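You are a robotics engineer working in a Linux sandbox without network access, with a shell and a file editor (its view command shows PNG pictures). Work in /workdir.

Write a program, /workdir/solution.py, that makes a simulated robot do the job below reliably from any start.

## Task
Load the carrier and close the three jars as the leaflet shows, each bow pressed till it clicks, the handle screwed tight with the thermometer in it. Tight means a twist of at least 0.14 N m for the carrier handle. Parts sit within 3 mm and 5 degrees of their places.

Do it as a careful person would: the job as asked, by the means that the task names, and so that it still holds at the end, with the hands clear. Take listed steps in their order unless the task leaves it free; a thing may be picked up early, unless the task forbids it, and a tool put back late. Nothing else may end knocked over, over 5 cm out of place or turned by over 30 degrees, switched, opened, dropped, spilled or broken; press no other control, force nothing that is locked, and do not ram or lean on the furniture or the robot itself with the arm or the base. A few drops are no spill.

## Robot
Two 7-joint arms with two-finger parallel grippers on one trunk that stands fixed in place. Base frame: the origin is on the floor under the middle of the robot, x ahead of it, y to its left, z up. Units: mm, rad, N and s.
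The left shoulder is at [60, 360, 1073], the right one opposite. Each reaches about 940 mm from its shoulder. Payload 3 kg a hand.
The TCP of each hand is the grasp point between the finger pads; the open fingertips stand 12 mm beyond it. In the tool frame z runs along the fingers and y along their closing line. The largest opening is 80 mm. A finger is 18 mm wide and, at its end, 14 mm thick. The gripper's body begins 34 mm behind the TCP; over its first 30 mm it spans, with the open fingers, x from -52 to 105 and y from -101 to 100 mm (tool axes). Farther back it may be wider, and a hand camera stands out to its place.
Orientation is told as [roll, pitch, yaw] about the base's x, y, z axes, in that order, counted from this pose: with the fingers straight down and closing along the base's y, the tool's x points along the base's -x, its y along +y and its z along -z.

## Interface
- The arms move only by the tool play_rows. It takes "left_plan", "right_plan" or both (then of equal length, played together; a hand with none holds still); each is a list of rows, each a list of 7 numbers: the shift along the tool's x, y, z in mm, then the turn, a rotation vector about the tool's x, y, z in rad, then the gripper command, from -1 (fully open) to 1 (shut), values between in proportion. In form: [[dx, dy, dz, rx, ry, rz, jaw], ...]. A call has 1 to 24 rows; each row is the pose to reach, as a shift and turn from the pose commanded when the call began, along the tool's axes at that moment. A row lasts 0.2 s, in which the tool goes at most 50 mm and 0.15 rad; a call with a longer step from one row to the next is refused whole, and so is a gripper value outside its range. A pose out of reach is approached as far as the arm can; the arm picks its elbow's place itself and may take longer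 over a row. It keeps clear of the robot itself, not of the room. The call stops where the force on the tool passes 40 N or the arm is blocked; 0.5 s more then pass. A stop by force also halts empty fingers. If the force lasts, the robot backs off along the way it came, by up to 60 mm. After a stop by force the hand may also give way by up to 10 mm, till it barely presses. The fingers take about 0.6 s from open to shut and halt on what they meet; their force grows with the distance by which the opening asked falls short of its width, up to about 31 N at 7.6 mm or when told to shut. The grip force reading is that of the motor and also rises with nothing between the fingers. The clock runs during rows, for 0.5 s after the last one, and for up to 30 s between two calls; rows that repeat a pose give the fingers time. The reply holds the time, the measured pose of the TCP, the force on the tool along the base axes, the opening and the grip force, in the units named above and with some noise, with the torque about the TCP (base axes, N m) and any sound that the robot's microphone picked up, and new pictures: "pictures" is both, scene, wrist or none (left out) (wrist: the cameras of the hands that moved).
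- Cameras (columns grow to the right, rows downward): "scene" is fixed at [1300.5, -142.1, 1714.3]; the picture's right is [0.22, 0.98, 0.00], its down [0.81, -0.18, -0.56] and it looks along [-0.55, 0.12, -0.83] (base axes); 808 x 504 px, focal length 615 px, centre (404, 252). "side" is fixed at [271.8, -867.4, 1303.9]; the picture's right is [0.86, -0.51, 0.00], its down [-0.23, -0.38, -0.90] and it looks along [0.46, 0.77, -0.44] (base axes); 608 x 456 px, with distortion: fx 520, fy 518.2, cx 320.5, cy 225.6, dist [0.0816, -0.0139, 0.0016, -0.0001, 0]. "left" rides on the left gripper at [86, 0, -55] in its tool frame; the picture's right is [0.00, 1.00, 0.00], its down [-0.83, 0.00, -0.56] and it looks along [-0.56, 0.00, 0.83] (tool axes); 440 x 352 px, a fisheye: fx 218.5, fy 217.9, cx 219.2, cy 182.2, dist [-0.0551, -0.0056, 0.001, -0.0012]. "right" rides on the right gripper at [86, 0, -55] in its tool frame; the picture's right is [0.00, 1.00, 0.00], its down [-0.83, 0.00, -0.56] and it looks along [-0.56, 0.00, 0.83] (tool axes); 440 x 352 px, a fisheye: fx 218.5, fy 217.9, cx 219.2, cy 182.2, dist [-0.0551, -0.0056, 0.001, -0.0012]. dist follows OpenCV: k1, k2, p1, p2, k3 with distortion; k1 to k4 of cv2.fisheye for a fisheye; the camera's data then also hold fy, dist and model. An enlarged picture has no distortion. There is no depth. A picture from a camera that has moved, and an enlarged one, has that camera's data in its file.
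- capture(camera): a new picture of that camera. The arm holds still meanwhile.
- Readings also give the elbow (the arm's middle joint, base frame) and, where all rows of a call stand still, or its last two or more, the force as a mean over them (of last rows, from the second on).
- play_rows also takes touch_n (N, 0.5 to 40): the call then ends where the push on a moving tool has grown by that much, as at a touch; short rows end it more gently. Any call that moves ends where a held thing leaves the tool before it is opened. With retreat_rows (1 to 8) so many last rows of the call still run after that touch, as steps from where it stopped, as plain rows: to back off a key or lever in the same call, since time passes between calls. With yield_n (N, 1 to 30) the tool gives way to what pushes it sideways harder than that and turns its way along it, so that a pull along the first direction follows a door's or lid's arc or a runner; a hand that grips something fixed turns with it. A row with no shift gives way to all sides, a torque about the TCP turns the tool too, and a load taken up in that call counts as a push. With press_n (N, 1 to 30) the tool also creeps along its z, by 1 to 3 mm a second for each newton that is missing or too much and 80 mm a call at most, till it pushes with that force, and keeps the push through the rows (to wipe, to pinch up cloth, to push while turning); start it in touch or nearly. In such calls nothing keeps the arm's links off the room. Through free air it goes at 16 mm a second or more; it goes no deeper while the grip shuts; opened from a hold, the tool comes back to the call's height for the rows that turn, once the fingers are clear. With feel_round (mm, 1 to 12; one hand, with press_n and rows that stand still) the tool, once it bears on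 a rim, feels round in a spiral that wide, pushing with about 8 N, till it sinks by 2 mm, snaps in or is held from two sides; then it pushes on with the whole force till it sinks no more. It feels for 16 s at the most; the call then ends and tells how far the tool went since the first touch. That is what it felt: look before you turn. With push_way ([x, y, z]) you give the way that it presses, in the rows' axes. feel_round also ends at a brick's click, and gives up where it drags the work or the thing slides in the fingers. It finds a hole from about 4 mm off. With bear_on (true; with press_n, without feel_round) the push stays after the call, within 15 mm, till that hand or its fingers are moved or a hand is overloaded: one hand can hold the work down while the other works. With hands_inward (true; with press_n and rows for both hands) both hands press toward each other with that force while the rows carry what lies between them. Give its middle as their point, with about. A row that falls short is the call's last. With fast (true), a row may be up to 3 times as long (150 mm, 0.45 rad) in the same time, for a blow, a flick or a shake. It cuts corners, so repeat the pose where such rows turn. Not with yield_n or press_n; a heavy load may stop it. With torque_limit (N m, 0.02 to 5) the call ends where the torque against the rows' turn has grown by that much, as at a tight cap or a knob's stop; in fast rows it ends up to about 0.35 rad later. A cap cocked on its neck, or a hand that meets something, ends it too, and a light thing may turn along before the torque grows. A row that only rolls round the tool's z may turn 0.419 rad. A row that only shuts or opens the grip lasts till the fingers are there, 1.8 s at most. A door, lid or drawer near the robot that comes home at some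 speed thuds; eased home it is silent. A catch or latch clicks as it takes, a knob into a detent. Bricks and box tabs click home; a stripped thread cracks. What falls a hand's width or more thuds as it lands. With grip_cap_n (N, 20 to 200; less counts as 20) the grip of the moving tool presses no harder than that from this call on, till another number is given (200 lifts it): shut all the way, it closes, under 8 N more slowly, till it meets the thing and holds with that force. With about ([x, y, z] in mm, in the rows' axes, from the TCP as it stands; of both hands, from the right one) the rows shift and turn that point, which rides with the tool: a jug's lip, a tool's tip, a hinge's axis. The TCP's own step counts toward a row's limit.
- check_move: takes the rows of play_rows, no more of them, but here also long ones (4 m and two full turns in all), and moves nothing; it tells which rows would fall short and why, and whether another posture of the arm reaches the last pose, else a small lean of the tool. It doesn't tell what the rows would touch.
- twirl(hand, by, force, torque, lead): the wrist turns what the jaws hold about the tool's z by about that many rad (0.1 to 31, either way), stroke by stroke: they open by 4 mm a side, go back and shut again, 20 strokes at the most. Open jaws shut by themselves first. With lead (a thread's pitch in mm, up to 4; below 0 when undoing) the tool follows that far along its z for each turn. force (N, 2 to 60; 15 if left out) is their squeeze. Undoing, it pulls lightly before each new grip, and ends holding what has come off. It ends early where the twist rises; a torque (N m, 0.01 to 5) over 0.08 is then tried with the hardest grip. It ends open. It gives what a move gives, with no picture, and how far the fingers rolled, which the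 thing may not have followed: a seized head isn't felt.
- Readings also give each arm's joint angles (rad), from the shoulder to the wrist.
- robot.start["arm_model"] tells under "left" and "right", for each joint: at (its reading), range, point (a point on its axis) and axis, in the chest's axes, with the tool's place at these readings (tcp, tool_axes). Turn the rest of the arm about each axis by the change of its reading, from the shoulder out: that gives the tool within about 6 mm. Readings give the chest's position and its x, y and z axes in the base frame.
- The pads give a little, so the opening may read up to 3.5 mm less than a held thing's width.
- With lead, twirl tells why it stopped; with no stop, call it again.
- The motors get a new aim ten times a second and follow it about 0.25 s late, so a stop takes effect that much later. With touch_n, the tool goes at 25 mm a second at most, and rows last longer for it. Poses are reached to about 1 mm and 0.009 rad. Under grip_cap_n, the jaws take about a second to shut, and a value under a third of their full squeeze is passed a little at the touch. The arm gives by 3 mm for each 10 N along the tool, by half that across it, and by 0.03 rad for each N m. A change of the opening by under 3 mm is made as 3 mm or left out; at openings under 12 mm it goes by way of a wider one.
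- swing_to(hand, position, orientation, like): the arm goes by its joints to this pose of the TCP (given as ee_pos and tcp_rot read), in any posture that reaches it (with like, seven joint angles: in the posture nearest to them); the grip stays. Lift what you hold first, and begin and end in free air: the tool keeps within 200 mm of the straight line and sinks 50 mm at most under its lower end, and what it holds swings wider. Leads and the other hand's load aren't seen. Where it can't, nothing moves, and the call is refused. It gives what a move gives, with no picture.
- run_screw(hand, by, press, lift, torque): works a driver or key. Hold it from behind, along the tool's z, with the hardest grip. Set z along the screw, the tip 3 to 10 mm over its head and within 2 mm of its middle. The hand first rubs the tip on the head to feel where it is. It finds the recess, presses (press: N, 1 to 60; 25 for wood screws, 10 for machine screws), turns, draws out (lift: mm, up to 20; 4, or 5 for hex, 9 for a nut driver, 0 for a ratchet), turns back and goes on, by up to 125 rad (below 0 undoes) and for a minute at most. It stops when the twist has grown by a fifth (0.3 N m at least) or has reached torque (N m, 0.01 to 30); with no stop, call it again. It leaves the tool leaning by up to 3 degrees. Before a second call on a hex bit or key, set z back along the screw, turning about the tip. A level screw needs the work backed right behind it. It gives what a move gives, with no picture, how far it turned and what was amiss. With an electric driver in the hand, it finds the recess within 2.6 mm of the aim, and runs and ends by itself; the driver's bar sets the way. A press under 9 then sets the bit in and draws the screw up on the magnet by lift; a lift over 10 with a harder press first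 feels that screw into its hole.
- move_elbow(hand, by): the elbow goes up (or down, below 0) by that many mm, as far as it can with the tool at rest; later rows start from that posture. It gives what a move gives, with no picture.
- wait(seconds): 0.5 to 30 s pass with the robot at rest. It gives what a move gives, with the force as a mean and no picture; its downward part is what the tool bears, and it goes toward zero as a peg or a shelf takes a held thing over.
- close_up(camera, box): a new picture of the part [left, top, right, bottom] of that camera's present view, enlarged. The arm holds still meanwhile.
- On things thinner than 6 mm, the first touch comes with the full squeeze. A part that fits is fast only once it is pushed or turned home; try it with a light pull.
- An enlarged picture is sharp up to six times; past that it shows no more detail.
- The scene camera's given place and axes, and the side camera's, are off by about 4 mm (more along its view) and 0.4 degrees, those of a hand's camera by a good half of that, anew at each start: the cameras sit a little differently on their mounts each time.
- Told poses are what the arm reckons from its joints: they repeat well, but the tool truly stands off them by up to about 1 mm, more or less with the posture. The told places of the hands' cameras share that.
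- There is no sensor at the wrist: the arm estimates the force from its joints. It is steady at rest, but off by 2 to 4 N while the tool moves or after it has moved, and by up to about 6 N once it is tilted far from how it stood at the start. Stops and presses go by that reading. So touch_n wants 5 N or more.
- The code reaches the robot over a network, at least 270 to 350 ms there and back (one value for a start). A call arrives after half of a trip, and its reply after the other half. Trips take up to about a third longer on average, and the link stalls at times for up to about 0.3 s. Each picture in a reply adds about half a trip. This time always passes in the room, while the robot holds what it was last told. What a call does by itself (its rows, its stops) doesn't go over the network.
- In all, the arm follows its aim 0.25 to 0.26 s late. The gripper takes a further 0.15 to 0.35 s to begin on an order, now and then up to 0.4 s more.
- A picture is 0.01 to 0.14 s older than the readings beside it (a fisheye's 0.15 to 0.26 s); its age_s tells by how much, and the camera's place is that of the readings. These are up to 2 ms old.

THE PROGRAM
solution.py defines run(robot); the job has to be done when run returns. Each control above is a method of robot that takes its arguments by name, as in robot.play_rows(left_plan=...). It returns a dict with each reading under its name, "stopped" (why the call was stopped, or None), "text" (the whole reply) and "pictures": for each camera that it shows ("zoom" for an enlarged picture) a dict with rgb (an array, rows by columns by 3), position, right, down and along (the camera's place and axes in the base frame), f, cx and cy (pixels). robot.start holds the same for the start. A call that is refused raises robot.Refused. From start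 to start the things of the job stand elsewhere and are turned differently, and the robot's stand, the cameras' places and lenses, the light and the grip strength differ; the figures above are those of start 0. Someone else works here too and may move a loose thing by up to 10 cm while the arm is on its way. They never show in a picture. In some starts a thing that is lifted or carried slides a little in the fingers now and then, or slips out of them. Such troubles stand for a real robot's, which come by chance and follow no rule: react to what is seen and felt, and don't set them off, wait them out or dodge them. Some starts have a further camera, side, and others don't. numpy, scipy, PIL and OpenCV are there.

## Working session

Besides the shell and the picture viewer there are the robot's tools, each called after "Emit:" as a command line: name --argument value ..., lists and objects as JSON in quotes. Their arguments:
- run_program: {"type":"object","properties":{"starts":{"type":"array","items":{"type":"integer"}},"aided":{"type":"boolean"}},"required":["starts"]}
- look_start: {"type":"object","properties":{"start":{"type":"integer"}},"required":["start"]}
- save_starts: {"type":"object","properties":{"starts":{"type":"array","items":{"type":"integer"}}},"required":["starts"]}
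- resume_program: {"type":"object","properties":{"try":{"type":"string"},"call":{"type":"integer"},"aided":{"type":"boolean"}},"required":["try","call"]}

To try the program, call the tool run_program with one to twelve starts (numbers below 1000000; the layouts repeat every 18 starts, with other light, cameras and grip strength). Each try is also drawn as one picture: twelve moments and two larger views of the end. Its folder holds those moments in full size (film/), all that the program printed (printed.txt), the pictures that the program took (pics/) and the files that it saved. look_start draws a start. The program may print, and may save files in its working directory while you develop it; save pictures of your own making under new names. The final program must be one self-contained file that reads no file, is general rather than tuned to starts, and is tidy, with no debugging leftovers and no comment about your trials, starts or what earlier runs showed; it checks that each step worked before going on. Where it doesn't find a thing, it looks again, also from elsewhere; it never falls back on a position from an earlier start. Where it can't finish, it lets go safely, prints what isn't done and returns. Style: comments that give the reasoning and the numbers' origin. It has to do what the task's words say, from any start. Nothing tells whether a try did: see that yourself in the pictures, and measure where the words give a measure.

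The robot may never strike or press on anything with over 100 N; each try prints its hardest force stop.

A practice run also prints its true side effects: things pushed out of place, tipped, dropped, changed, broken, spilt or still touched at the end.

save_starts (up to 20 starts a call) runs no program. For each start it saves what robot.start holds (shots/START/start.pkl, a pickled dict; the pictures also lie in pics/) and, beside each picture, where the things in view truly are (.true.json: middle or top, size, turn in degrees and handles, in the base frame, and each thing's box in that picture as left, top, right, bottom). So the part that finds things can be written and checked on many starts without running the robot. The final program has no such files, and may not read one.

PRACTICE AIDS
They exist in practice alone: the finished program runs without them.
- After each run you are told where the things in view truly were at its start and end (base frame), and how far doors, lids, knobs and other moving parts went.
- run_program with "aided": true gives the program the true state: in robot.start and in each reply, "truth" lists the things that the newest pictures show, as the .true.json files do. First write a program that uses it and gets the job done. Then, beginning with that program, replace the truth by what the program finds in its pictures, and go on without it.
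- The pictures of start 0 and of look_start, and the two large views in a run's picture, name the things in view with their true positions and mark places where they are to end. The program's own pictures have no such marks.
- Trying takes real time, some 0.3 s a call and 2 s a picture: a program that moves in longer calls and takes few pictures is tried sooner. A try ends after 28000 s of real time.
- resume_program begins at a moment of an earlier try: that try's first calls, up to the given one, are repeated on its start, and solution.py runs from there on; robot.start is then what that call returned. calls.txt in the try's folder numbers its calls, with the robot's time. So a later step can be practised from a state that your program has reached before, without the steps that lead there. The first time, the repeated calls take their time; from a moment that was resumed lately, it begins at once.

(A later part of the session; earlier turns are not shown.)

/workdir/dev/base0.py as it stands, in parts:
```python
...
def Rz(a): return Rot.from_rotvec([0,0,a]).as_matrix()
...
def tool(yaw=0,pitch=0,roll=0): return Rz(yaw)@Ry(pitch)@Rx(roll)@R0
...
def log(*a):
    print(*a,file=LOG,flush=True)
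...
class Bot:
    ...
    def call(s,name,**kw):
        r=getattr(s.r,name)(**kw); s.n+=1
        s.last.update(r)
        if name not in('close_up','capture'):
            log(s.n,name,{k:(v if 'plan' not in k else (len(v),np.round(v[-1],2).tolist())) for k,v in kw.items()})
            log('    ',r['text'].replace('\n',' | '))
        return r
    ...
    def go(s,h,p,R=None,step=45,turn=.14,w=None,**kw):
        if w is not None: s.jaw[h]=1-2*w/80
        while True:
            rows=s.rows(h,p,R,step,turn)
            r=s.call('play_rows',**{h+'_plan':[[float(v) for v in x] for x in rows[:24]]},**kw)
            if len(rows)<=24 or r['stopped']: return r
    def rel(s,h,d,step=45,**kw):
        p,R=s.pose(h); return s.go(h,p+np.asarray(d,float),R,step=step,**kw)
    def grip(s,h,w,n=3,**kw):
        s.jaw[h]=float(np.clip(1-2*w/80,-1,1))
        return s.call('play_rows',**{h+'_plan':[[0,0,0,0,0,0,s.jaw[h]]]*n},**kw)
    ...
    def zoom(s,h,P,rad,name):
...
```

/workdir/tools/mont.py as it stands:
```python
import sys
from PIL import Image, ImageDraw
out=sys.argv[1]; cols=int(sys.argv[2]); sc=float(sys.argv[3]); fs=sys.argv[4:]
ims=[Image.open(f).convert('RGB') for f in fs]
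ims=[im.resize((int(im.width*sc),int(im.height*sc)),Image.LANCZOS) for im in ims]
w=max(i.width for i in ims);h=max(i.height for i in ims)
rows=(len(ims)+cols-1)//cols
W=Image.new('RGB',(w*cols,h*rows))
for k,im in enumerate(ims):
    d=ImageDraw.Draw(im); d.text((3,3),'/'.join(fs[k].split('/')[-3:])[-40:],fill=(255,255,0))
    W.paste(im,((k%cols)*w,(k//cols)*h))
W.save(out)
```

View /tmp/a.png

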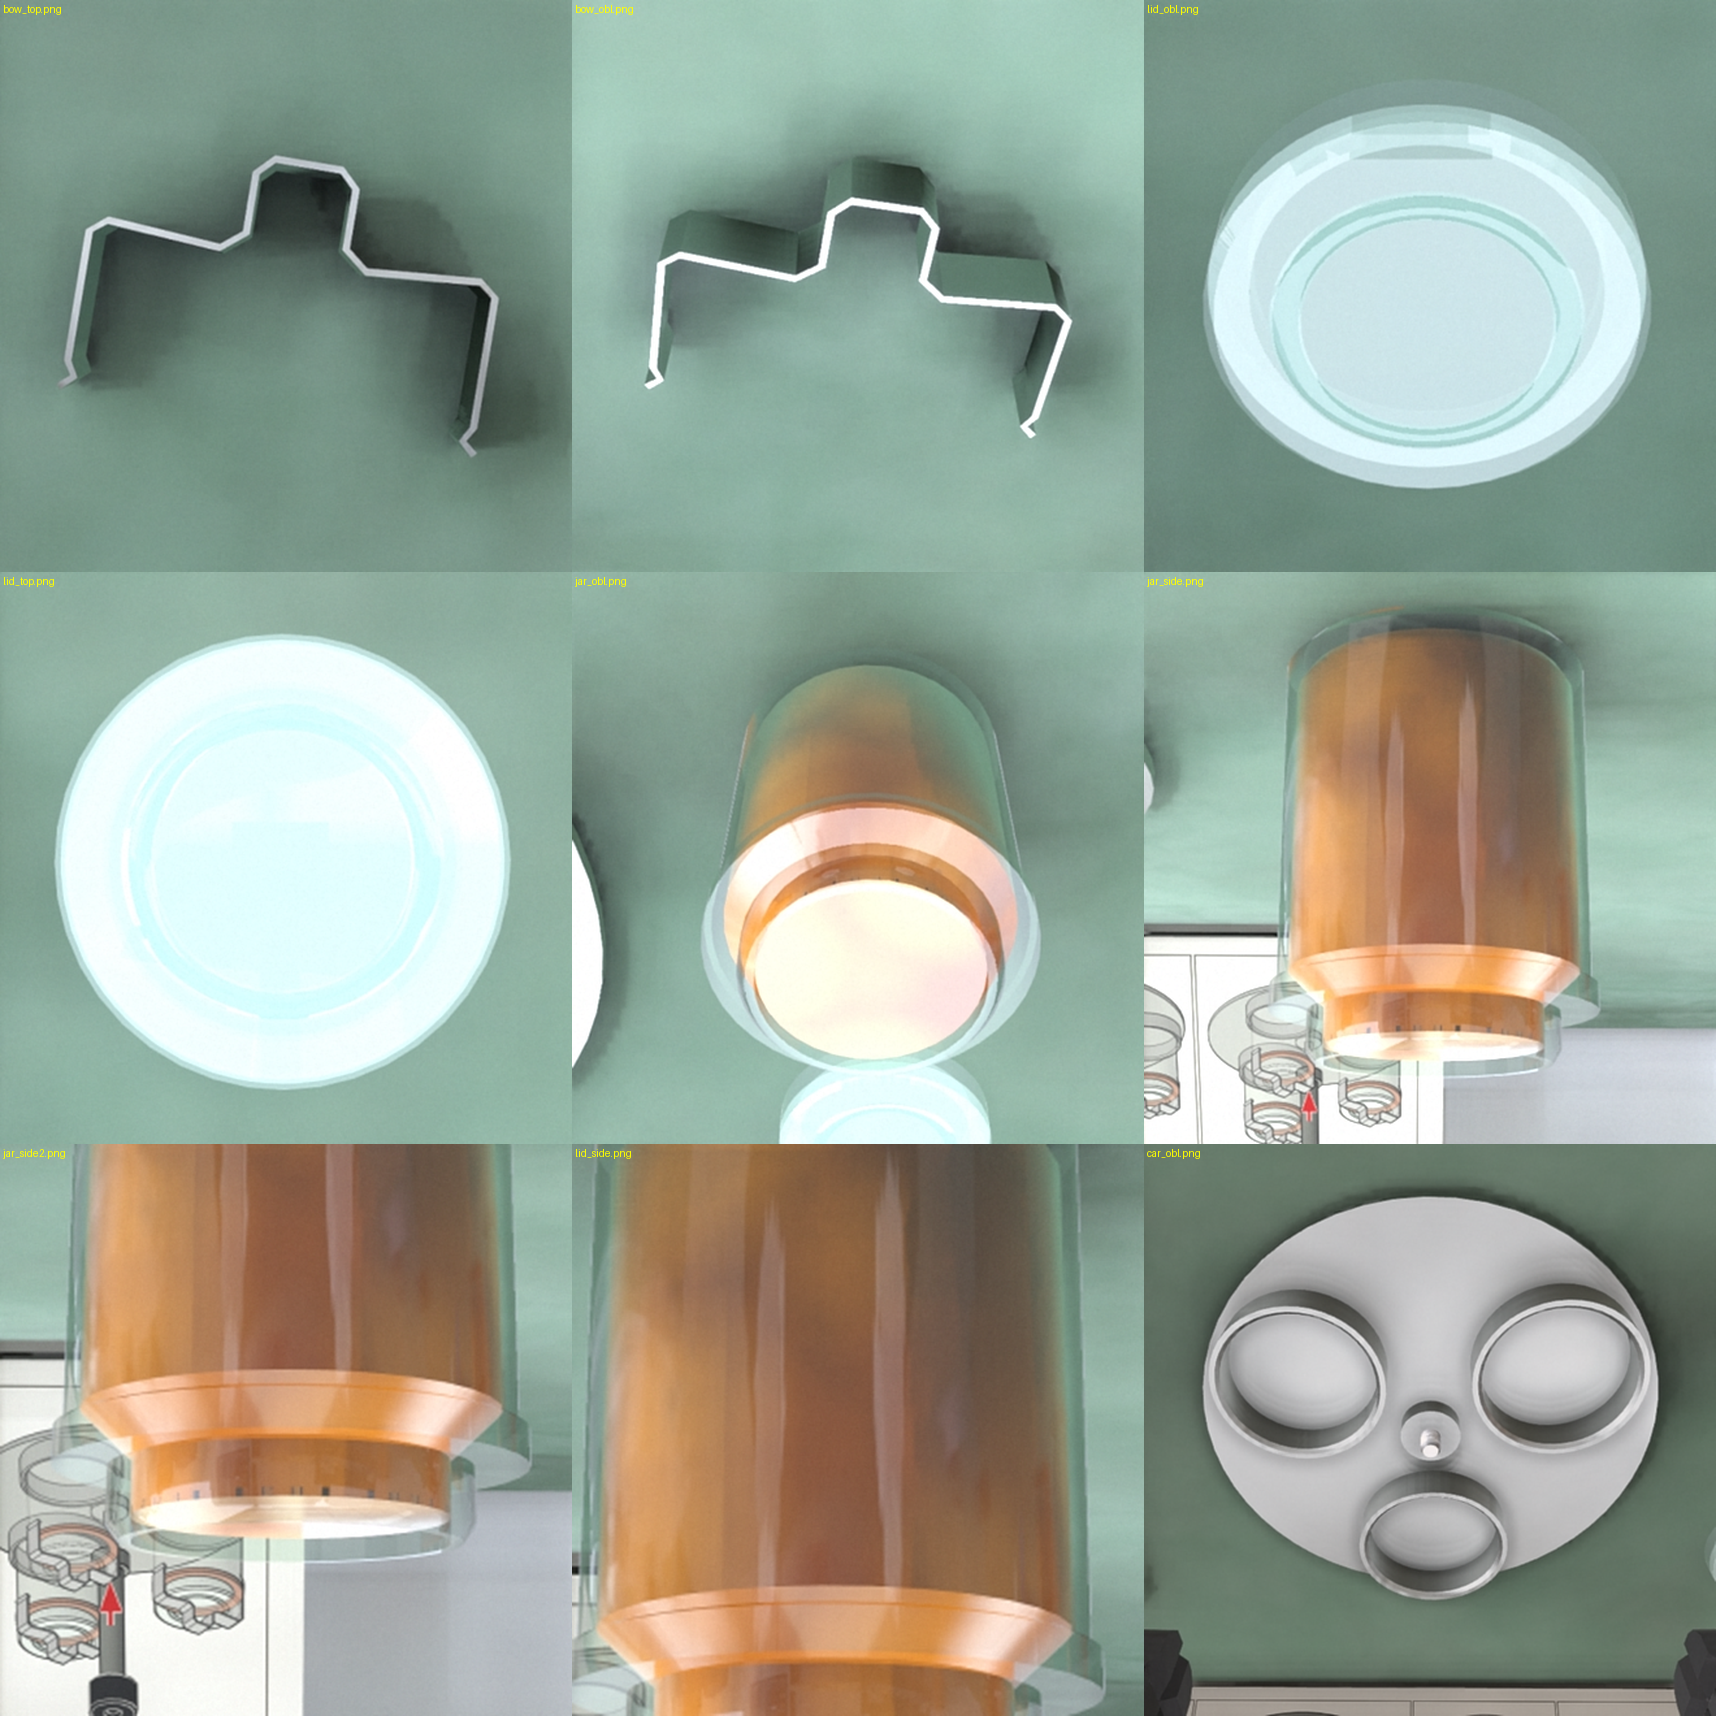

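View /tmp/b.png

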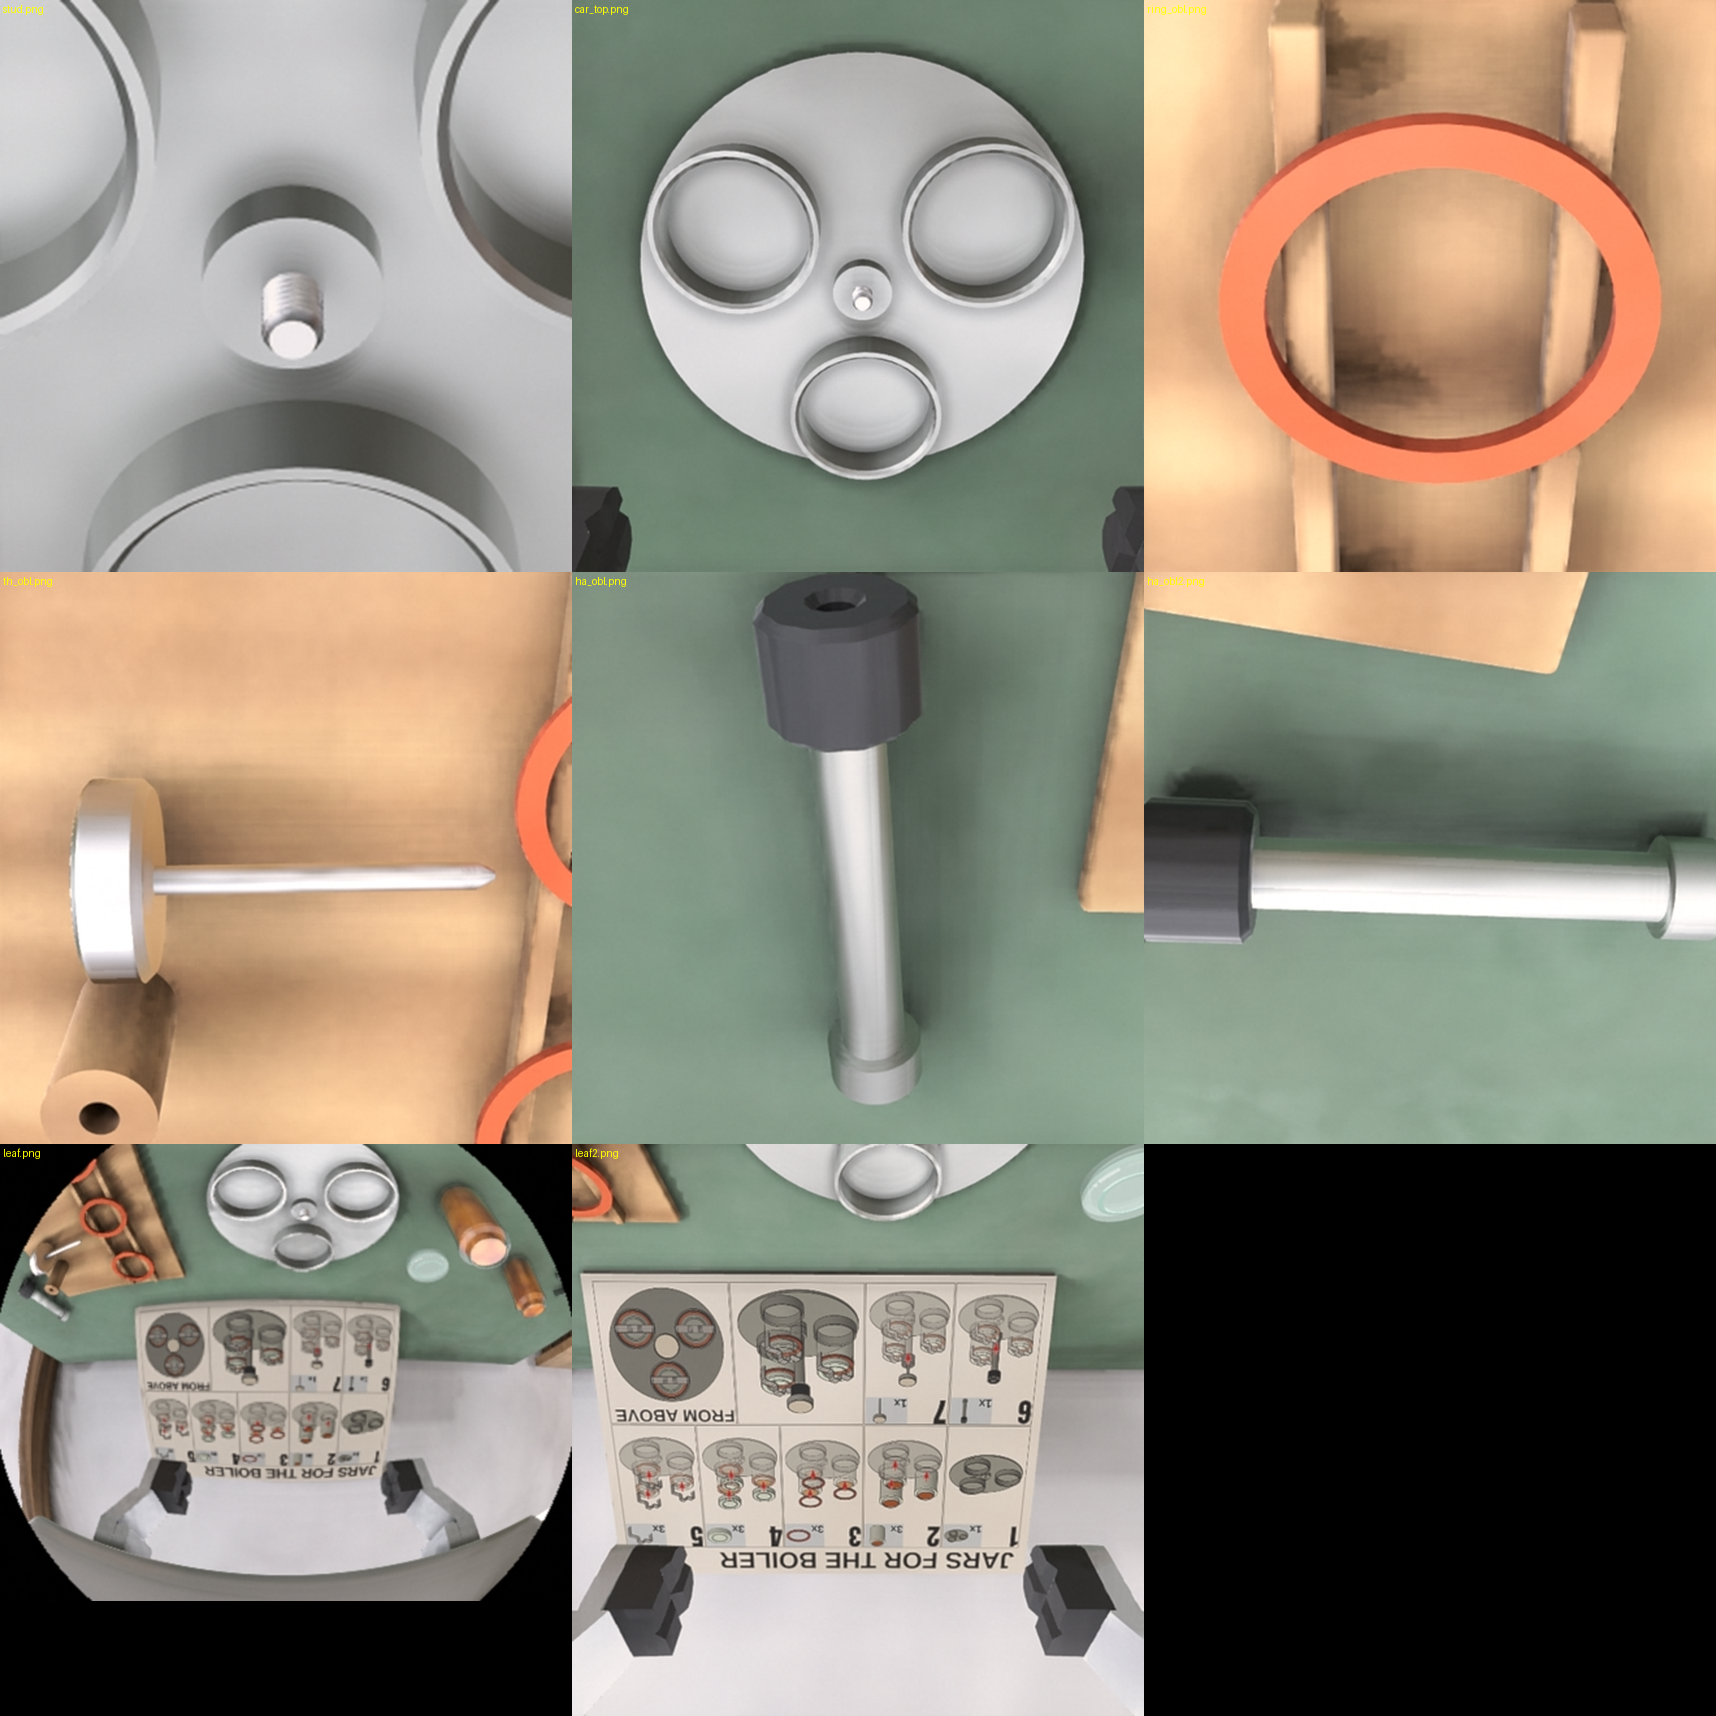

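```bash
cd /workdir; cat > tools/ov.py <<'EOF'
import numpy as np, cv2, json
def load(n):
    k=json.load(open(n+'.json')); k={a:(np.array(b) if isinstance(b,list) else b) for a,b in k.items()}
    k['rgb']=cv2.imread(n+'.png')[:,:,::-1].copy(); return k
def proj(k,P):
    v=np.asarray(P,float)-k['position']; z=v@k['along']
    return np.stack([k['cx']+k['f']*(v@k['right'])/z,k['cy']+k['f']*(v@k['down'])/z],-1)
def ray(k,u,v): return k['along']+k['right']*(u-k['cx'])/k['f']+k['down']*(v-k['cy'])/k['f']
def back(k,u,v,z):
    d=ray(k,u,v); return k['position']+d*(z-k['position'][2])/d[2]
def circ(c,r,z,n=90):
    a=np.linspace(0,2*np.pi,n); return np.stack([c[0]+r*np.cos(a),c[1]+r*np.sin(a),z+0*a],-1)
def draw(k,curves,S=2):
    im=cv2.resize(k['rgb'][:,:,::-1],None,fx=S,fy=S,interpolation=cv2.INTER_CUBIC).copy()
    for c in curves:
        for p in proj(k,c)*S: cv2.circle(im,(int(p[0]*8),int(p[1]*8)),8,(255,0,0),-1,cv2.LINE_AA,3)
    return im
EOF
cat > /tmp/m.py <<'EOF'
import sys; sys.path.insert(0,'/workdir/tools')
from ov import *
import os; os.chdir('/workdir/runs/003_start0')
k=load('bow_top')
pts=[(61,384),(73,376),(68,360),(89,233),(108,220),(220,247),(247,232),(256,173),(275,159),(343,170),(356,189),(347,249),(366,271),(482,283),(495,298),(474,428),(463,441),(474,455)]
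P=np.array([back(k,u/1.3,v/1.3,752)[:2] for u,v in pts])
e=(P[::-1][:9]-P[:9]).sum(0); e/=np.linalg.norm(e); n=np.array([-e[1],e[0]]); c=P.mean(0)
Q=np.stack([(P-c)@e,(P-c)@n],1); Q[:,1]-=Q[5,1]; print(np.round((Q[::-1]*[1,1]-Q*[1,-1])[:9]/2,2), c,e)
# jar side: intersect with the plane x=745
k=load('jar_side2')
def bx(u,v,x=745):
    d=ray(k,u/1.3,(v-1144)/1.3); return np.round(k['position']+d*(x-k['position'][0])/d[0],1)
for p in [(52,1455),(532,1460),(55,1425),(530,1428),(108,1530),(474,1535),(108,1470),(132,1520),(450,1520),(82,1410),(502,1410),(68,1300),(517,1300),(135,1462)]: print(p,bx(*p))
k=load('ring_obl'); 
for p in [(1219,305),(1661,305),(1264,305),(1615,305)]: print(back(k,(p[0]-1144)/1.3,p[1]/1.3,760))
k=load('car_top')
for p,z in [((640,260),744),((1084,260),744),((790,415),760),((941,415),760),((796,415),760),((935,415),760),((865,352),760),((865,479),760),((833,293),752),((891,293),752),((862,303),763),((646,228),760),((820,232),760),((902,226),760),((1077,222),760)]: print(p,back(k,(p[0]-572)/1.3,p[1]/1.3,z))
EOF
python3 /tmp/m.py
```

```text
[[ 3.133e+01 -2.428e+01]
 [ 2.956e+01 -2.264e+01]
 [ 3.078e+01 -2.043e+01]
 [ 3.074e+01 -9.600e-01]
 [ 2.835e+01  1.180e+00]
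 [ 1.106e+01  2.000e-02]
 [ 7.580e+00  2.850e+00]
 [ 7.570e+00  1.184e+01]
 [ 5.150e+00  1.435e+01]] [683.91474002 214.03762426] [0.16670754 0.98600639]
(52, 1455) [745.   75.3 807.8]
(532, 1460) [745.  133.5 808.3]
(55, 1425) [745.   75.5 804.1]
(530, 1428) [745.  133.4 804.4]
(108, 1530) [745.   82.3 816.8]
(474, 1535) [745.  126.2 817.4]
(108, 1470) [745.   82.1 809.6]
(132, 1520) [745.   85.2 815.6]
(450, 1520) [745.  123.4 815.6]
(82, 1410) [745.   78.8 802.3]
(502, 1410) [745.  130.  802.2]
(68, 1300) [745.   76.6 788.4]
(517, 1300) [745.  132.3 788.4]
(135, 1462) [745.   85.4 808.6]
[ 665.96291471 -275.83915375  760.        ]
[ 665.78617412 -218.05174726  760.        ]
[ 665.94490131 -269.94946007  760.        ]
[ 665.80454812 -224.05934202  760.        ]
(640, 260) [ 780.84236466 -142.71635474  744.        ]
(1084, 260) [780.8094781   40.46089756 744.        ]
(790, 415) [845.87780524 -82.08128071 760.        ]
(941, 415) [845.9039885  -17.23272461 760.        ]
(796, 415) [845.8788451  -79.50583236 760.        ]
(935, 415) [845.90294757 -19.81080454 760.        ]
(865, 352) [815.12787646 -49.95833837 760.        ]
(865, 479) [880.17200965 -49.79345004 760.        ]
(833, 293) [792.18242253 -63.02735784 752.        ]
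(891, 293) [792.18087292 -39.36080773 752.        ]
(862, 303) [791.63087185 -51.21077836 763.        ]
(646, 228) [ 761.85628487 -132.82092512  760.        ]
(820, 232) [763.42400002 -67.14107734 760.        ]
(902, 226) [761.0382854  -36.12546724 760.        ]
(1077, 222) [759.44346128  29.78357228 760.        ]
```

```bash
cd /workdir; cat >> dev/base0.py <<'EOF'
def short(r,h):
    return f"t={r['time']} p={r[h+'_ee_pos']} rot={r[h+'_tcp_rot']} F={r[h+'_wrist_force']} T={r[h+'_torque']} w={r[h+'_gripper_width']} g={r[h+'_grip_force']} stop={r['stopped']} "+' | '.join(l for l in r['text'].split('\n') if not l.startswith(('left_','right_','time','chest','left joints','right joints')))
def _call(s,name,**kw):
    r=getattr(s.r,name)(**kw); s.n+=1
    s.last.update(r)
    for c,p in r.get('pictures',{}).items():
        if c in('scene','side'): s.cams[c]=dict(p,shape=p['rgb'].shape[:2])
    if name not in('close_up','capture'):
        hs=[h for h in('left','right') if h+'_plan' in kw or kw.get('hand')==h] or ['left','right']
        log(s.n,name,{k:(v if 'plan' not in k else (len(v),np.round(v[-1],2).tolist())) for k,v in kw.items()})
        for h in hs: log('    ',short(r,h))
    return r
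Bot.call=_call
def _init(s,robot):
    s.r=robot; s.last=dict(robot.start)
    s.jaw={h:float(np.clip(1-2*min(80,s.last[h+'_gripper_width'])/80,-1,1)) for h in('left','right')}
    s.n=0; s.cams={c:dict(p,shape=p['rgb'].shape[:2]) for c,p in robot.start.get('pictures',{}).items() if c in('scene','side')}
Bot.__init__=_init
def _fine(s,h,p,R=None,tol=.3,**kw):
    r=s.go(h,p,R,**kw)
    return r
Bot.fine=_fine
def _tr(s,name,near,cam='scene'):
    r=s.call('capture',camera=cam)
    if cam in s.cams or cam=='scene': s.cams[cam]=dict(r['pictures'][cam],shape=r['pictures'][cam]['rgb'].shape[:2])
    L=[t for t in r['truth'] if name in t['name']]
    if not L: log('TRUTH none',name); return None
    t=min(L,key=lambda t:np.linalg.norm(np.array(t['centre'][:2])-near[:2])); log('TRUTH',t); return t
Bot.tr=_tr
EOF
cat > dev/e2.py <<'EOF'
def run(robot):
    b=Bot(robot); L,R='left','right'
    # fingers
    b.go(R,[560,-150,950],tool(0,0)); b.go(L,[560,60,950],tool(-90*D,-50*D))
    b.zoom(L,[560,-190,955],30,'fing1');
    b.go(R,[560,-150,950],tool(60*D,0)); b.zoom(L,[595,-170,955],30,'fing2')
    b.go(R,[560,-150,950],tool(90*D,0),w=10); b.grip(R,10,4); b.zoom(L,[560,-150,965],40,'fing3')
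    b.go(R,[560,-330,950],tool(0,0),w=80)
    b.go(L,[585,262,900],tool())
    cup=[620.9,-36.4]
    b.go(L,[585,262,800],tool()); b.grip(L,0,1)
    b.rel(L,[0,0,100]); b.zoom(L,[585,262,890],50,'jar_in')
    b.go(L,[*cup,900],tool()); b.go(L,[*cup,828],tool())
    b.go(L,[*cup,800],tool(),step=5,touch_n=8)
    b.grip(L,80,1); b.rel(L,[0,0,100]); b.tr('jar of',np.array(cup))
    b.go(L,[560,250,950],tool())
    # ring
    P=np.array([646,-320,758.5])
    b.go(R,P+[0,0,60],tool(-10*D),w=66); b.go(R,P+[0,0,6],tool(-10*D))
    b.zoom(R,P,40,'r0')
    b.grip(R,56,5); b.zoom(R,P,40,'r1')
    b.rel(R,[0,0,20]); b.zoom(R,P+[0,0,20],40,'r2'); b.tr('ring',P)
    b.grip(R,52,5); b.zoom(R,P+[0,0,20],40,'r3'); b.tr('ring',P)
    b.grip(R,45,5); b.zoom(R,P+[0,0,20],40,'r4'); b.tr('ring',P)
EOF
cat dev/base0.py dev/e2.py > solution.py
```

```text
(no output)
```

Emit:
run_program --starts '[14]' --aided true

```text
start 14: the program ran to its end; ended at 52 s after 35 calls; force stops 0; side effects: none; picture: runs/004_start14/film.png
truly, at the start (base frame, mm): jar carrier middle [628.0, -94.0, 751.0], turned 7.0 degrees; small jar of apricots middle [585.0, 262.0, 778.0], turned -133.0 degrees; rubber ring middle [646.0, -320.0, 758.0], turned -100.0 degrees; glass lid middle [653.0, 62.0, 746.0], turned -6.0 degrees; small jar of apricots middle [860.0, 271.0, 778.0], turned -24.0 degrees; rubber ring middle [735.0, -335.0, 758.0], turned -100.0 degrees; glass lid middle [842.0, -103.0, 746.0], turned 64.0 degrees; small jar of apricots middle [676.0, 203.0, 778.0], turned 90.0 degrees; rubber ring middle [823.0, -350.0, 758.0], turned -100.0 degrees; glass lid middle [838.0, 154.0, 746.0], turned -83.0 degrees; dial thermometer middle [604.0, -461.0,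 760.0], turned -141.0 degrees; spring bow middle [583.0, 389.0, 746.0], turned -171.0 degrees; spring bow middle [699.0, 278.0, 746.0], turned 9.0 degrees; spring bow middle [759.0, 146.0, 746.0], turned 61.0 degrees; carrier handle middle [660.0, -515.0, 757.0], turned 30.0 degrees; draining board middle [726.0, -389.0, 765.0], turned -100.0 degrees
truly, at the end (base frame, mm): jar carrier middle [627.0, -93.0, 751.0], turned 7.0 degrees; small jar of apricots middle [620.0, -37.0, 783.0], turned -134.0 degrees; rubber ring middle [646.0, -320.0, 758.0], turned -99.0 degrees; glass lid middle [653.0, 62.0, 746.0], turned -6.0 degrees; small jar of apricots middle [860.0, 271.0, 778.0], turned -24.0 degrees; rubber ring middle [735.0, -335.0, 758.0], turned -100.0 degrees; glass lid middle [842.0, -103.0, 746.0], turned 64.0 degrees; small jar of apricots middle [676.0, 203.0, 778.0], turned 90.0 degrees; rubber ring middle [823.0, -350.0, 758.0], turned -100.0 degrees; glass lid middle [838.0, 154.0, 746.0], turned -83.0 degrees; dial thermometer middle [604.0, -461.0, 760.0], turned -141.0 degrees; spring bow middle [583.0, 389.0, 746.0], turned -171.0 degrees; spring bow middle [699.0, 278.0, 746.0], turned 9.0 degrees; spring bow middle [759.0, 146.0, 746.0], turned 61.0 degrees; carrier handle middle [660.0, -515.0, 757.0], turned 30.0 degrees; draining board middle [726.0, -389.0, 765.0], turned -100.0 degrees
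```

```bash
cd /workdir/runs/004_start14; grep -v "np.float" log.txt | tail -42 | cut -c1-260; python3 ../../tools/mont.py /tmp/a.png 3 1.1 fing1.png fing2.png fing3.png jar_in.png r0.png r1.png r2.png r3.png r4.png
```

```text
6 play_rows {'right_plan': (4, [0.15, 0.26, 0.2, -0.0, -0.0, -0.53, 0.75])}
     t=11.7 p=[559.6, -149.5, 949.8] rot=[0.003, 0.0, 1.578] F=[0.4, -0.9, 0.1] T=[0.07, 0.12, -0.01] w=10.0 g=0.1 stop=None 
7 play_rows {'right_plan': (4, [0.0, 0.0, 0.0, 0.0, 0.0, 0.0, 0.75])}
     t=13.3 p=[559.6, -149.4, 949.8] rot=[0.004, 0.0, 1.574] F=[0.3, -1.0, 0.0] T=[0.09, 0.12, 0.0] w=10.0 g=0.1 stop=None 
9 play_rows {'right_plan': (12, [180.6, 0.18, -0.2, 0.0, -0.0, 1.57, -1.0])}
     t=17.0 p=[559.6, -330.1, 948.8] rot=[0.0, -0.005, -0.003] F=[1.2, -0.9, 0.3] T=[0.1, 0.09, 0.04] w=79.6 g=0.1 stop=None 
10 play_rows {'left_plan': (13, [167.44, 25.92, -123.01, -0.68, 0.68, -1.46, -1.0])}
     t=20.4 p=[585.3, 262.4, 900.2] rot=[0.002, -0.002, -0.004] F=[-1.2, -1.2, 0.7] T=[0.15, -0.02, 0.01] w=80.1 g=0.0 stop=None 
11 play_rows {'left_plan': (3, [0.5, -0.6, 100.2, 0.0, 0.0, -0.0, -1.0])}
     t=21.8 p=[585.3, 262.0, 800.9] rot=[0.002, 0.0, 0.004] F=[-0.8, -1.3, 0.4] T=[0.24, -0.31, 0.0] w=80.1 g=0.0 stop=None 
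12 play_rows {'left_plan': (1, [0.0, 0.0, 0.0, 0.0, 0.0, 0.0, 1.0])}
     t=23.8 p=[585.4, 262.3, 800.4] rot=[0.0, 0.0, 0.002] F=[-0.7, -0.9, -0.9] T=[0.04, -0.16, 0.1] w=56.6 g=37.5 stop=None 
13 play_rows {'left_plan': (3, [0.0, 0.0, -100.0, 0.0, 0.0, 0.0, 1.0])}
     t=25.2 p=[585.8, 261.4, 900.7] rot=[0.002, 0.002, 0.002] F=[0.3, -1.2, -3.0] T=[0.21, -0.09, 0.02] w=56.6 g=37.8 stop=None 
15 play_rows {'left_plan': (7, [-34.51, -297.87, 0.04, 0.0, -0.0, 0.0, 1.0])}
     t=27.9 p=[620.1, -37.2, 900.2] rot=[0.004, 0.0, 0.004] F=[0.2, 0.1, -3.0] T=[0.05, -0.05, 0.02] w=56.6 g=37.6 stop=None 
16 play_rows {'left_plan': (2, [-0.8, 0.51, 72.2, 0.0, -0.0, 0.0, 1.0])}
     t=29.1 p=[621.3, -36.0, 828.3] rot=[-0.009, -0.004, -0.007] F=[0.0, -0.7, -1.2] T=[0.12, -0.14, 0.09] w=56.6 g=38.1 stop=None 
17 play_rows {'left_plan': (6, [0.51, -0.15, 28.3, -0.01, 0.0, -0.01, 1.0]), 'touch_n': 8}
     t=31.4 p=[621.2, -36.3, 805.2] rot=[-0.002, 0.0, 0.002] F=[0.2, -1.1, -1.9] T=[0.09, -0.03, 0.02] w=56.6 g=38.1 stop=stopped in row 6 (left hand): the force on the tool changed by as much as was asked; the commanded pose now lies on the row's line, as far
18 play_rows {'left_plan': (1, [0.0, 0.0, 0.0, 0.0, 0.0, 0.0, -1.0])}
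     t=33.0 p=[620.2, -35.9, 805.3] rot=[-0.002, 0.0, 0.002] F=[0.2, -1.2, 0.5] T=[0.11, 0.0, -0.04] w=79.6 g=0.0 stop=None 
19 play_rows {'left_plan': (3, [-0.0, -0.2, -100.0, 0.0, 0.0, 0.0, -1.0])}
     t=34.5 p=[620.9, -36.4, 905.5] rot=[-0.002, 0.0, 0.002] F=[0.0, -0.7, -1.1] T=[0.1, -0.11, -0.01] w=79.6 g=0.1 stop=None 
TRUTH {'name': 'small jar of apricots', 'centre': [620.0, -37.0, 783.0], 'size': [58.0, 58.0, 76.0], 'yaw': -134.0, 'tilt': 0, 'foot_top_z': [745.0, 821.0]}
21 play_rows {'left_plan': (7, [60.33, 286.43, -45.07, -0.0, 0.0, 0.0, -1.0])}
     t=37.9 p=[560.2, 249.3, 951.6] rot=[0.007, 0.003, -0.002] F=[0.2, -0.8, 0.7] T=[0.13, 0.03, 0.14] w=79.6 g=0.1 stop=None 
22 play_rows {'right_plan': (4, [-85.95, 10.6, 130.73, 0.0, 0.0, 0.17, -0.65])}
     t=39.5 p=[646.3, -319.0, 819.1] rot=[0.002, -0.002, -0.175] F=[0.6, -0.7, 1.1] T=[0.07, 0.07, 0.1] w=65.5 g=0.0 stop=None 
23 play_rows {'right_plan': (2, [0.23, -1.15, 54.6, 0.0, 0.0, -0.0, -0.65])}
     t=40.8 p=[646.2, -320.1, 764.8] rot=[-0.005, 0.005, -0.172] F=[-0.9, -1.5, -0.4] T=[0.07, -0.18, -0.05] w=65.5 g=0.0 stop=None 
25 play_rows {'right_plan': (5, [0.0, 0.0, 0.0, 0.0, 0.0, 0.0, -0.4])}
     t=43.3 p=[645.9, -320.4, 764.6] rot=[-0.005, 0.005, -0.174] F=[-0.6, -1.0, -1.2] T=[-0.06, -0.11, 0.05] w=55.9 g=1.2 stop=None 
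27 play_rows {'right_plan': (1, [0.1, -0.1, -20.0, 0.0, 0.0, 0.0, -0.4])}
     t=44.9 p=[645.6, -320.6, 784.5] rot=[-0.005, 0.004, -0.174] F=[0.7, -1.0, 0.6] T=[0.09, 0.08, 0.12] w=55.6 g=0.5 stop=None 
TRUTH {'name': 'rubber ring', 'centre': [646.0, -320.0, 758.0], 'size': [58.0, 58.0, 3.0], 'yaw': -99.0, 'tilt': 0, 'foot_top_z': [757.0, 760.0]}
30 play_rows {'right_plan': (5, [0.0, 0.0, 0.0, 0.0, 0.0, 0.0, -0.3])}
     t=47.8 p=[645.6, -320.4, 784.3] rot=[-0.005, 0.005, -0.174] F=[0.4, -1.0, 0.7] T=[0.05, 0.04, 0.09] w=51.5 g=0.1 stop=None 
TRUTH {'name': 'rubber ring', 'centre': [646.0, -320.0, 758.0], 'size': [58.0, 58.0, 3.0], 'yaw': -99.0, 'tilt': 0, 'foot_top_z': [757.0, 760.0]}
33 play_rows {'right_plan': (5, [0.0, 0.0, 0.0, 0.0, 0.0, 0.0, -0.12])}
     t=51.0 p=[645.6, -320.4, 784.4] rot=[-0.005, 0.005, -0.174] F=[0.6, -1.1, 0.7] T=[0.05, 0.06, 0.1] w=44.5 g=0.1 stop=None 
TRUTH {'name': 'rubber ring', 'centre': [646.0, -320.0, 758.0], 'size': [58.0, 58.0, 3.0], 'yaw': -99.0, 'tilt': 0, 'foot_top_z': [757.0, 760.0]}
```

View /tmp/a.png

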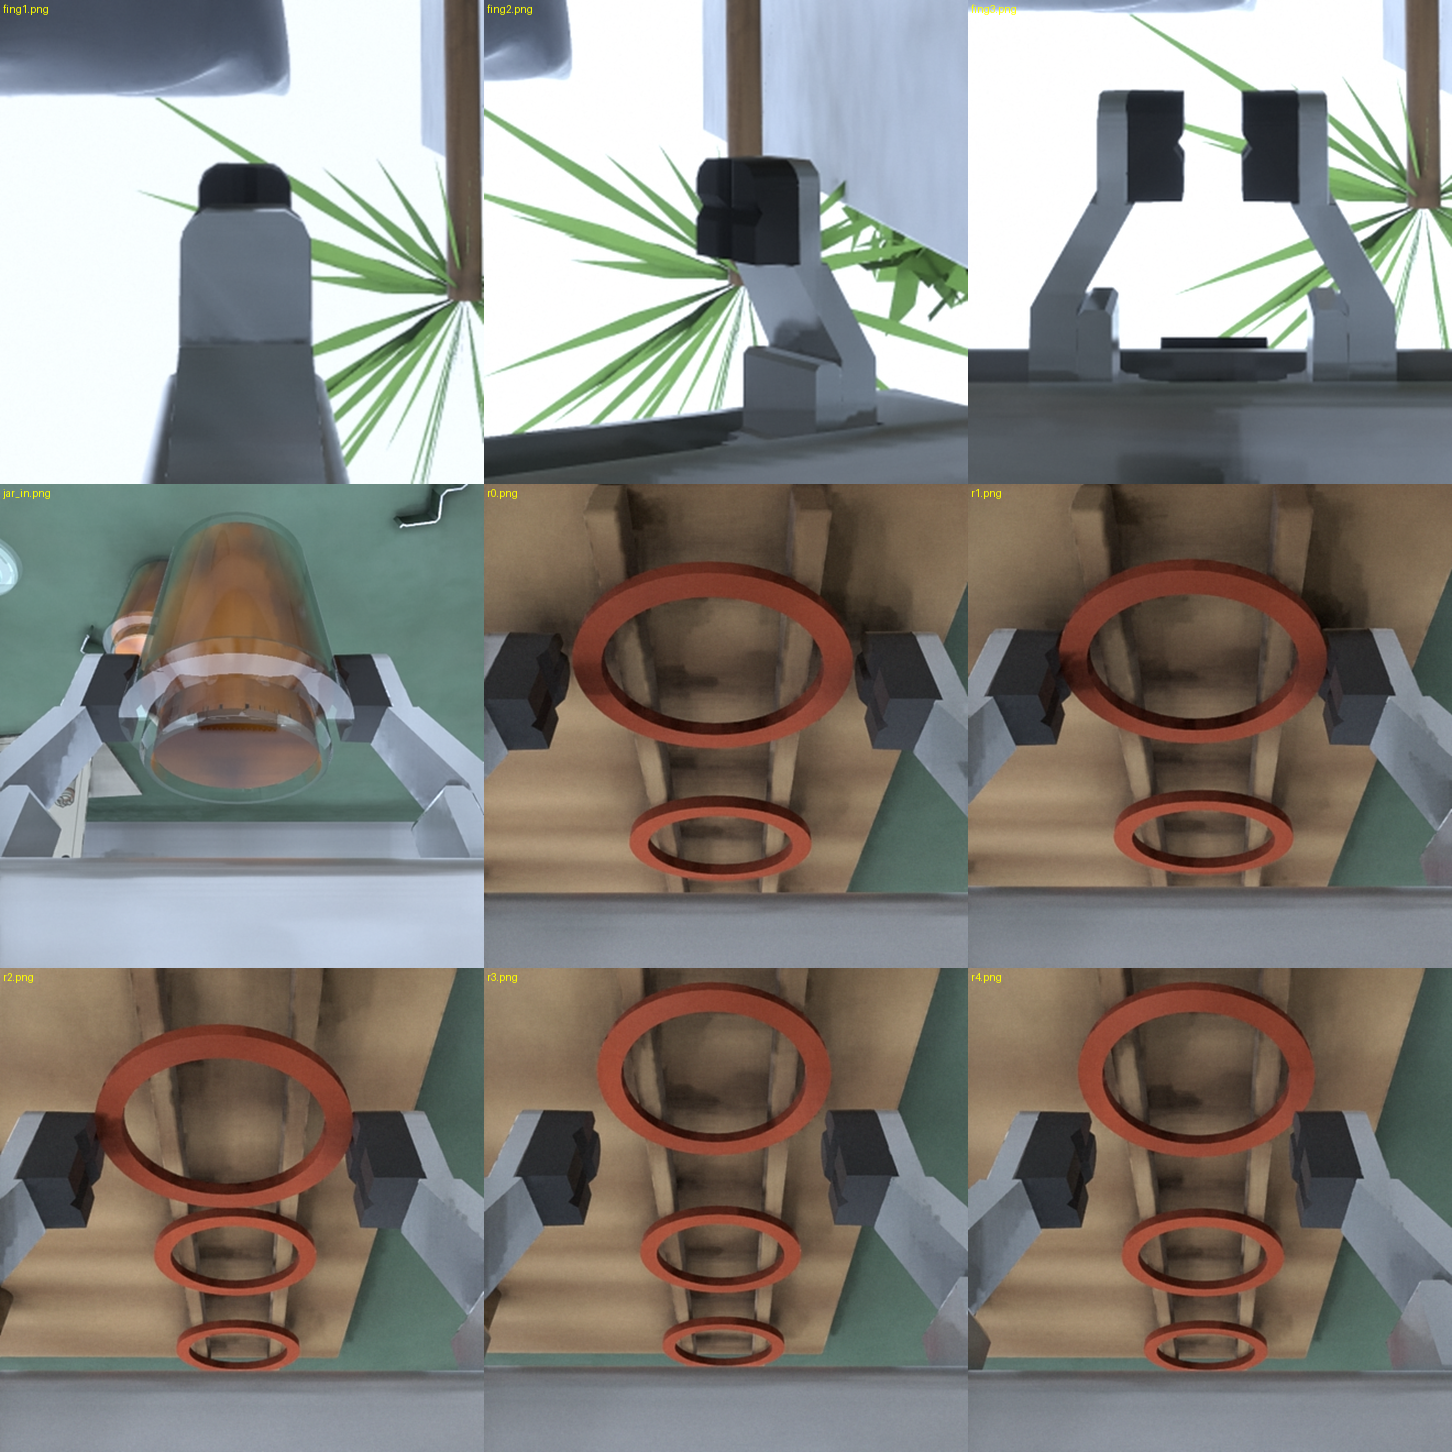

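```bash
cd /workdir; cat > dev/e3.py <<'EOF'
def run(robot):
    b=Bot(robot); L,R='left','right'
    P=np.array([646,-320,758.5])
    b.grip(R,66,3)
    for w in (53,50,46,40):
        b.go(R,P+[0,0,4],tool(-10*D))
        b.grip(R,w,5); b.rel(R,[0,0,12],step=6); b.zoom(R,P+[0,0,12],40,f'r{w}'); b.tr('ring',P,R)
        b.call('wait',seconds=5); b.tr('ring',P,R)
        b.rel(R,[0,0,-11],step=6); b.grip(R,66,4)
        t=b.tr('ring',P,R); P[:2]=t['centre'][:2]
    # wall
    b.rel(R,[0,0,30]); b.grip(R,20,4)
    Q=P+Rz(-10*D)@[0,26,0]
    b.go(R,Q+[0,0,30],tool(-10*D)); b.go(R,Q+[0,0,8],tool(-10*D),step=8)
    b.grip(R,0,1); b.zoom(R,P,45,'w0'); b.rel(R,[0,0,15],step=6); b.zoom(R,P+[0,0,15],45,'w1'); b.tr('ring',P,R)
    b.call('wait',seconds=5); b.tr('ring',P,R)
    b.rel(R,[0,0,-14],step=6); b.grip(R,20,4); b.rel(R,[0,0,80])
    # table touch
    b.go(L,[560,150,800],tool(),w=80); b.go(L,[560,150,758],tool()); b.go(L,[560,150,742],tool(),step=1,touch_n=6); log(b.last['text'])
    b.rel(L,[0,0,10]); b.grip(L,0,1); b.go(L,[560,150,742],tool(),step=1,touch_n=6);b.call('wait',seconds=1)
    b.rel(L,[0,0,60])
EOF
cat dev/base0.py dev/e3.py > solution.py; sed -n 22,24p runs/004_start14/calls.txt
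```

```text
22 39.5 s play_rows
23 40.8 s play_rows
24 41.1 s close_up
```

Emit:
resume_program --try "004_start14" --call 23 --aided true

```text
start 14: the program ran to its end; ended at 145 s after 63 calls; force stops 2, the hardest at 60 N; side effects: none; picture: runs/005_start14/film.png
truly, at the start (base frame, mm): jar carrier middle [628.0, -94.0, 751.0], turned 7.0 degrees; small jar of apricots middle [585.0, 262.0, 778.0], turned -133.0 degrees; rubber ring middle [646.0, -320.0, 758.0], turned -100.0 degrees; glass lid middle [653.0, 62.0, 746.0], turned -6.0 degrees; small jar of apricots middle [860.0, 271.0, 778.0], turned -24.0 degrees; rubber ring middle [735.0, -335.0, 758.0], turned -100.0 degrees; glass lid middle [842.0, -103.0, 746.0], turned 64.0 degrees; small jar of apricots middle [676.0, 203.0, 778.0], turned 90.0 degrees; rubber ring middle [823.0, -350.0, 758.0], turned -100.0 degrees; glass lid middle [838.0, 154.0, 746.0], turned -83.0 degrees; dial thermometer middle [604.0, -461.0, 760.0], turned -141.0 degrees; spring bow middle [583.0, 389.0, 746.0], turned -171.0 degrees; spring bow middle [699.0, 278.0, 746.0], turned 9.0 degrees; spring bow middle [759.0, 146.0, 746.0], turned 61.0 degrees; carrier handle middle [660.0, -515.0, 757.0], turned 30.0 degrees; draining board middle [726.0, -389.0, 765.0], turned -100.0 degrees
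truly, at the end (base frame, mm): jar carrier middle [627.0, -93.0, 751.0], turned 7.0 degrees; small jar of apricots middle [620.0, -37.0, 783.0], turned -134.0 degrees; rubber ring middle [648.0, -318.0, 758.0], turned -95.0 degrees; glass lid middle [653.0, 62.0, 746.0], turned -6.0 degrees; small jar of apricots middle [860.0, 271.0, 778.0], turned -24.0 degrees; rubber ring middle [735.0, -335.0, 758.0], turned -100.0 degrees; glass lid middle [842.0, -103.0, 746.0], turned 64.0 degrees; small jar of apricots middle [676.0, 203.0, 778.0], turned 90.0 degrees; rubber ring middle [824.0, -350.0, 758.0], turned -100.0 degrees; glass lid middle [838.0, 154.0, 746.0], turned -83.0 degrees; dial thermometer middle [602.0, -461.0, 759.0], turned -144.0 degrees; spring bow middle [583.0, 389.0, 746.0], turned -171.0 degrees; spring bow middle [699.0, 278.0, 746.0], turned 9.0 degrees; spring bow middle [759.0, 146.0, 746.0], turned 61.0 degrees; carrier handle middle [659.0, -514.0, 757.0], turned 30.0 degrees; draining board middle [726.0, -389.0, 765.0], turned -100.0 degrees
```

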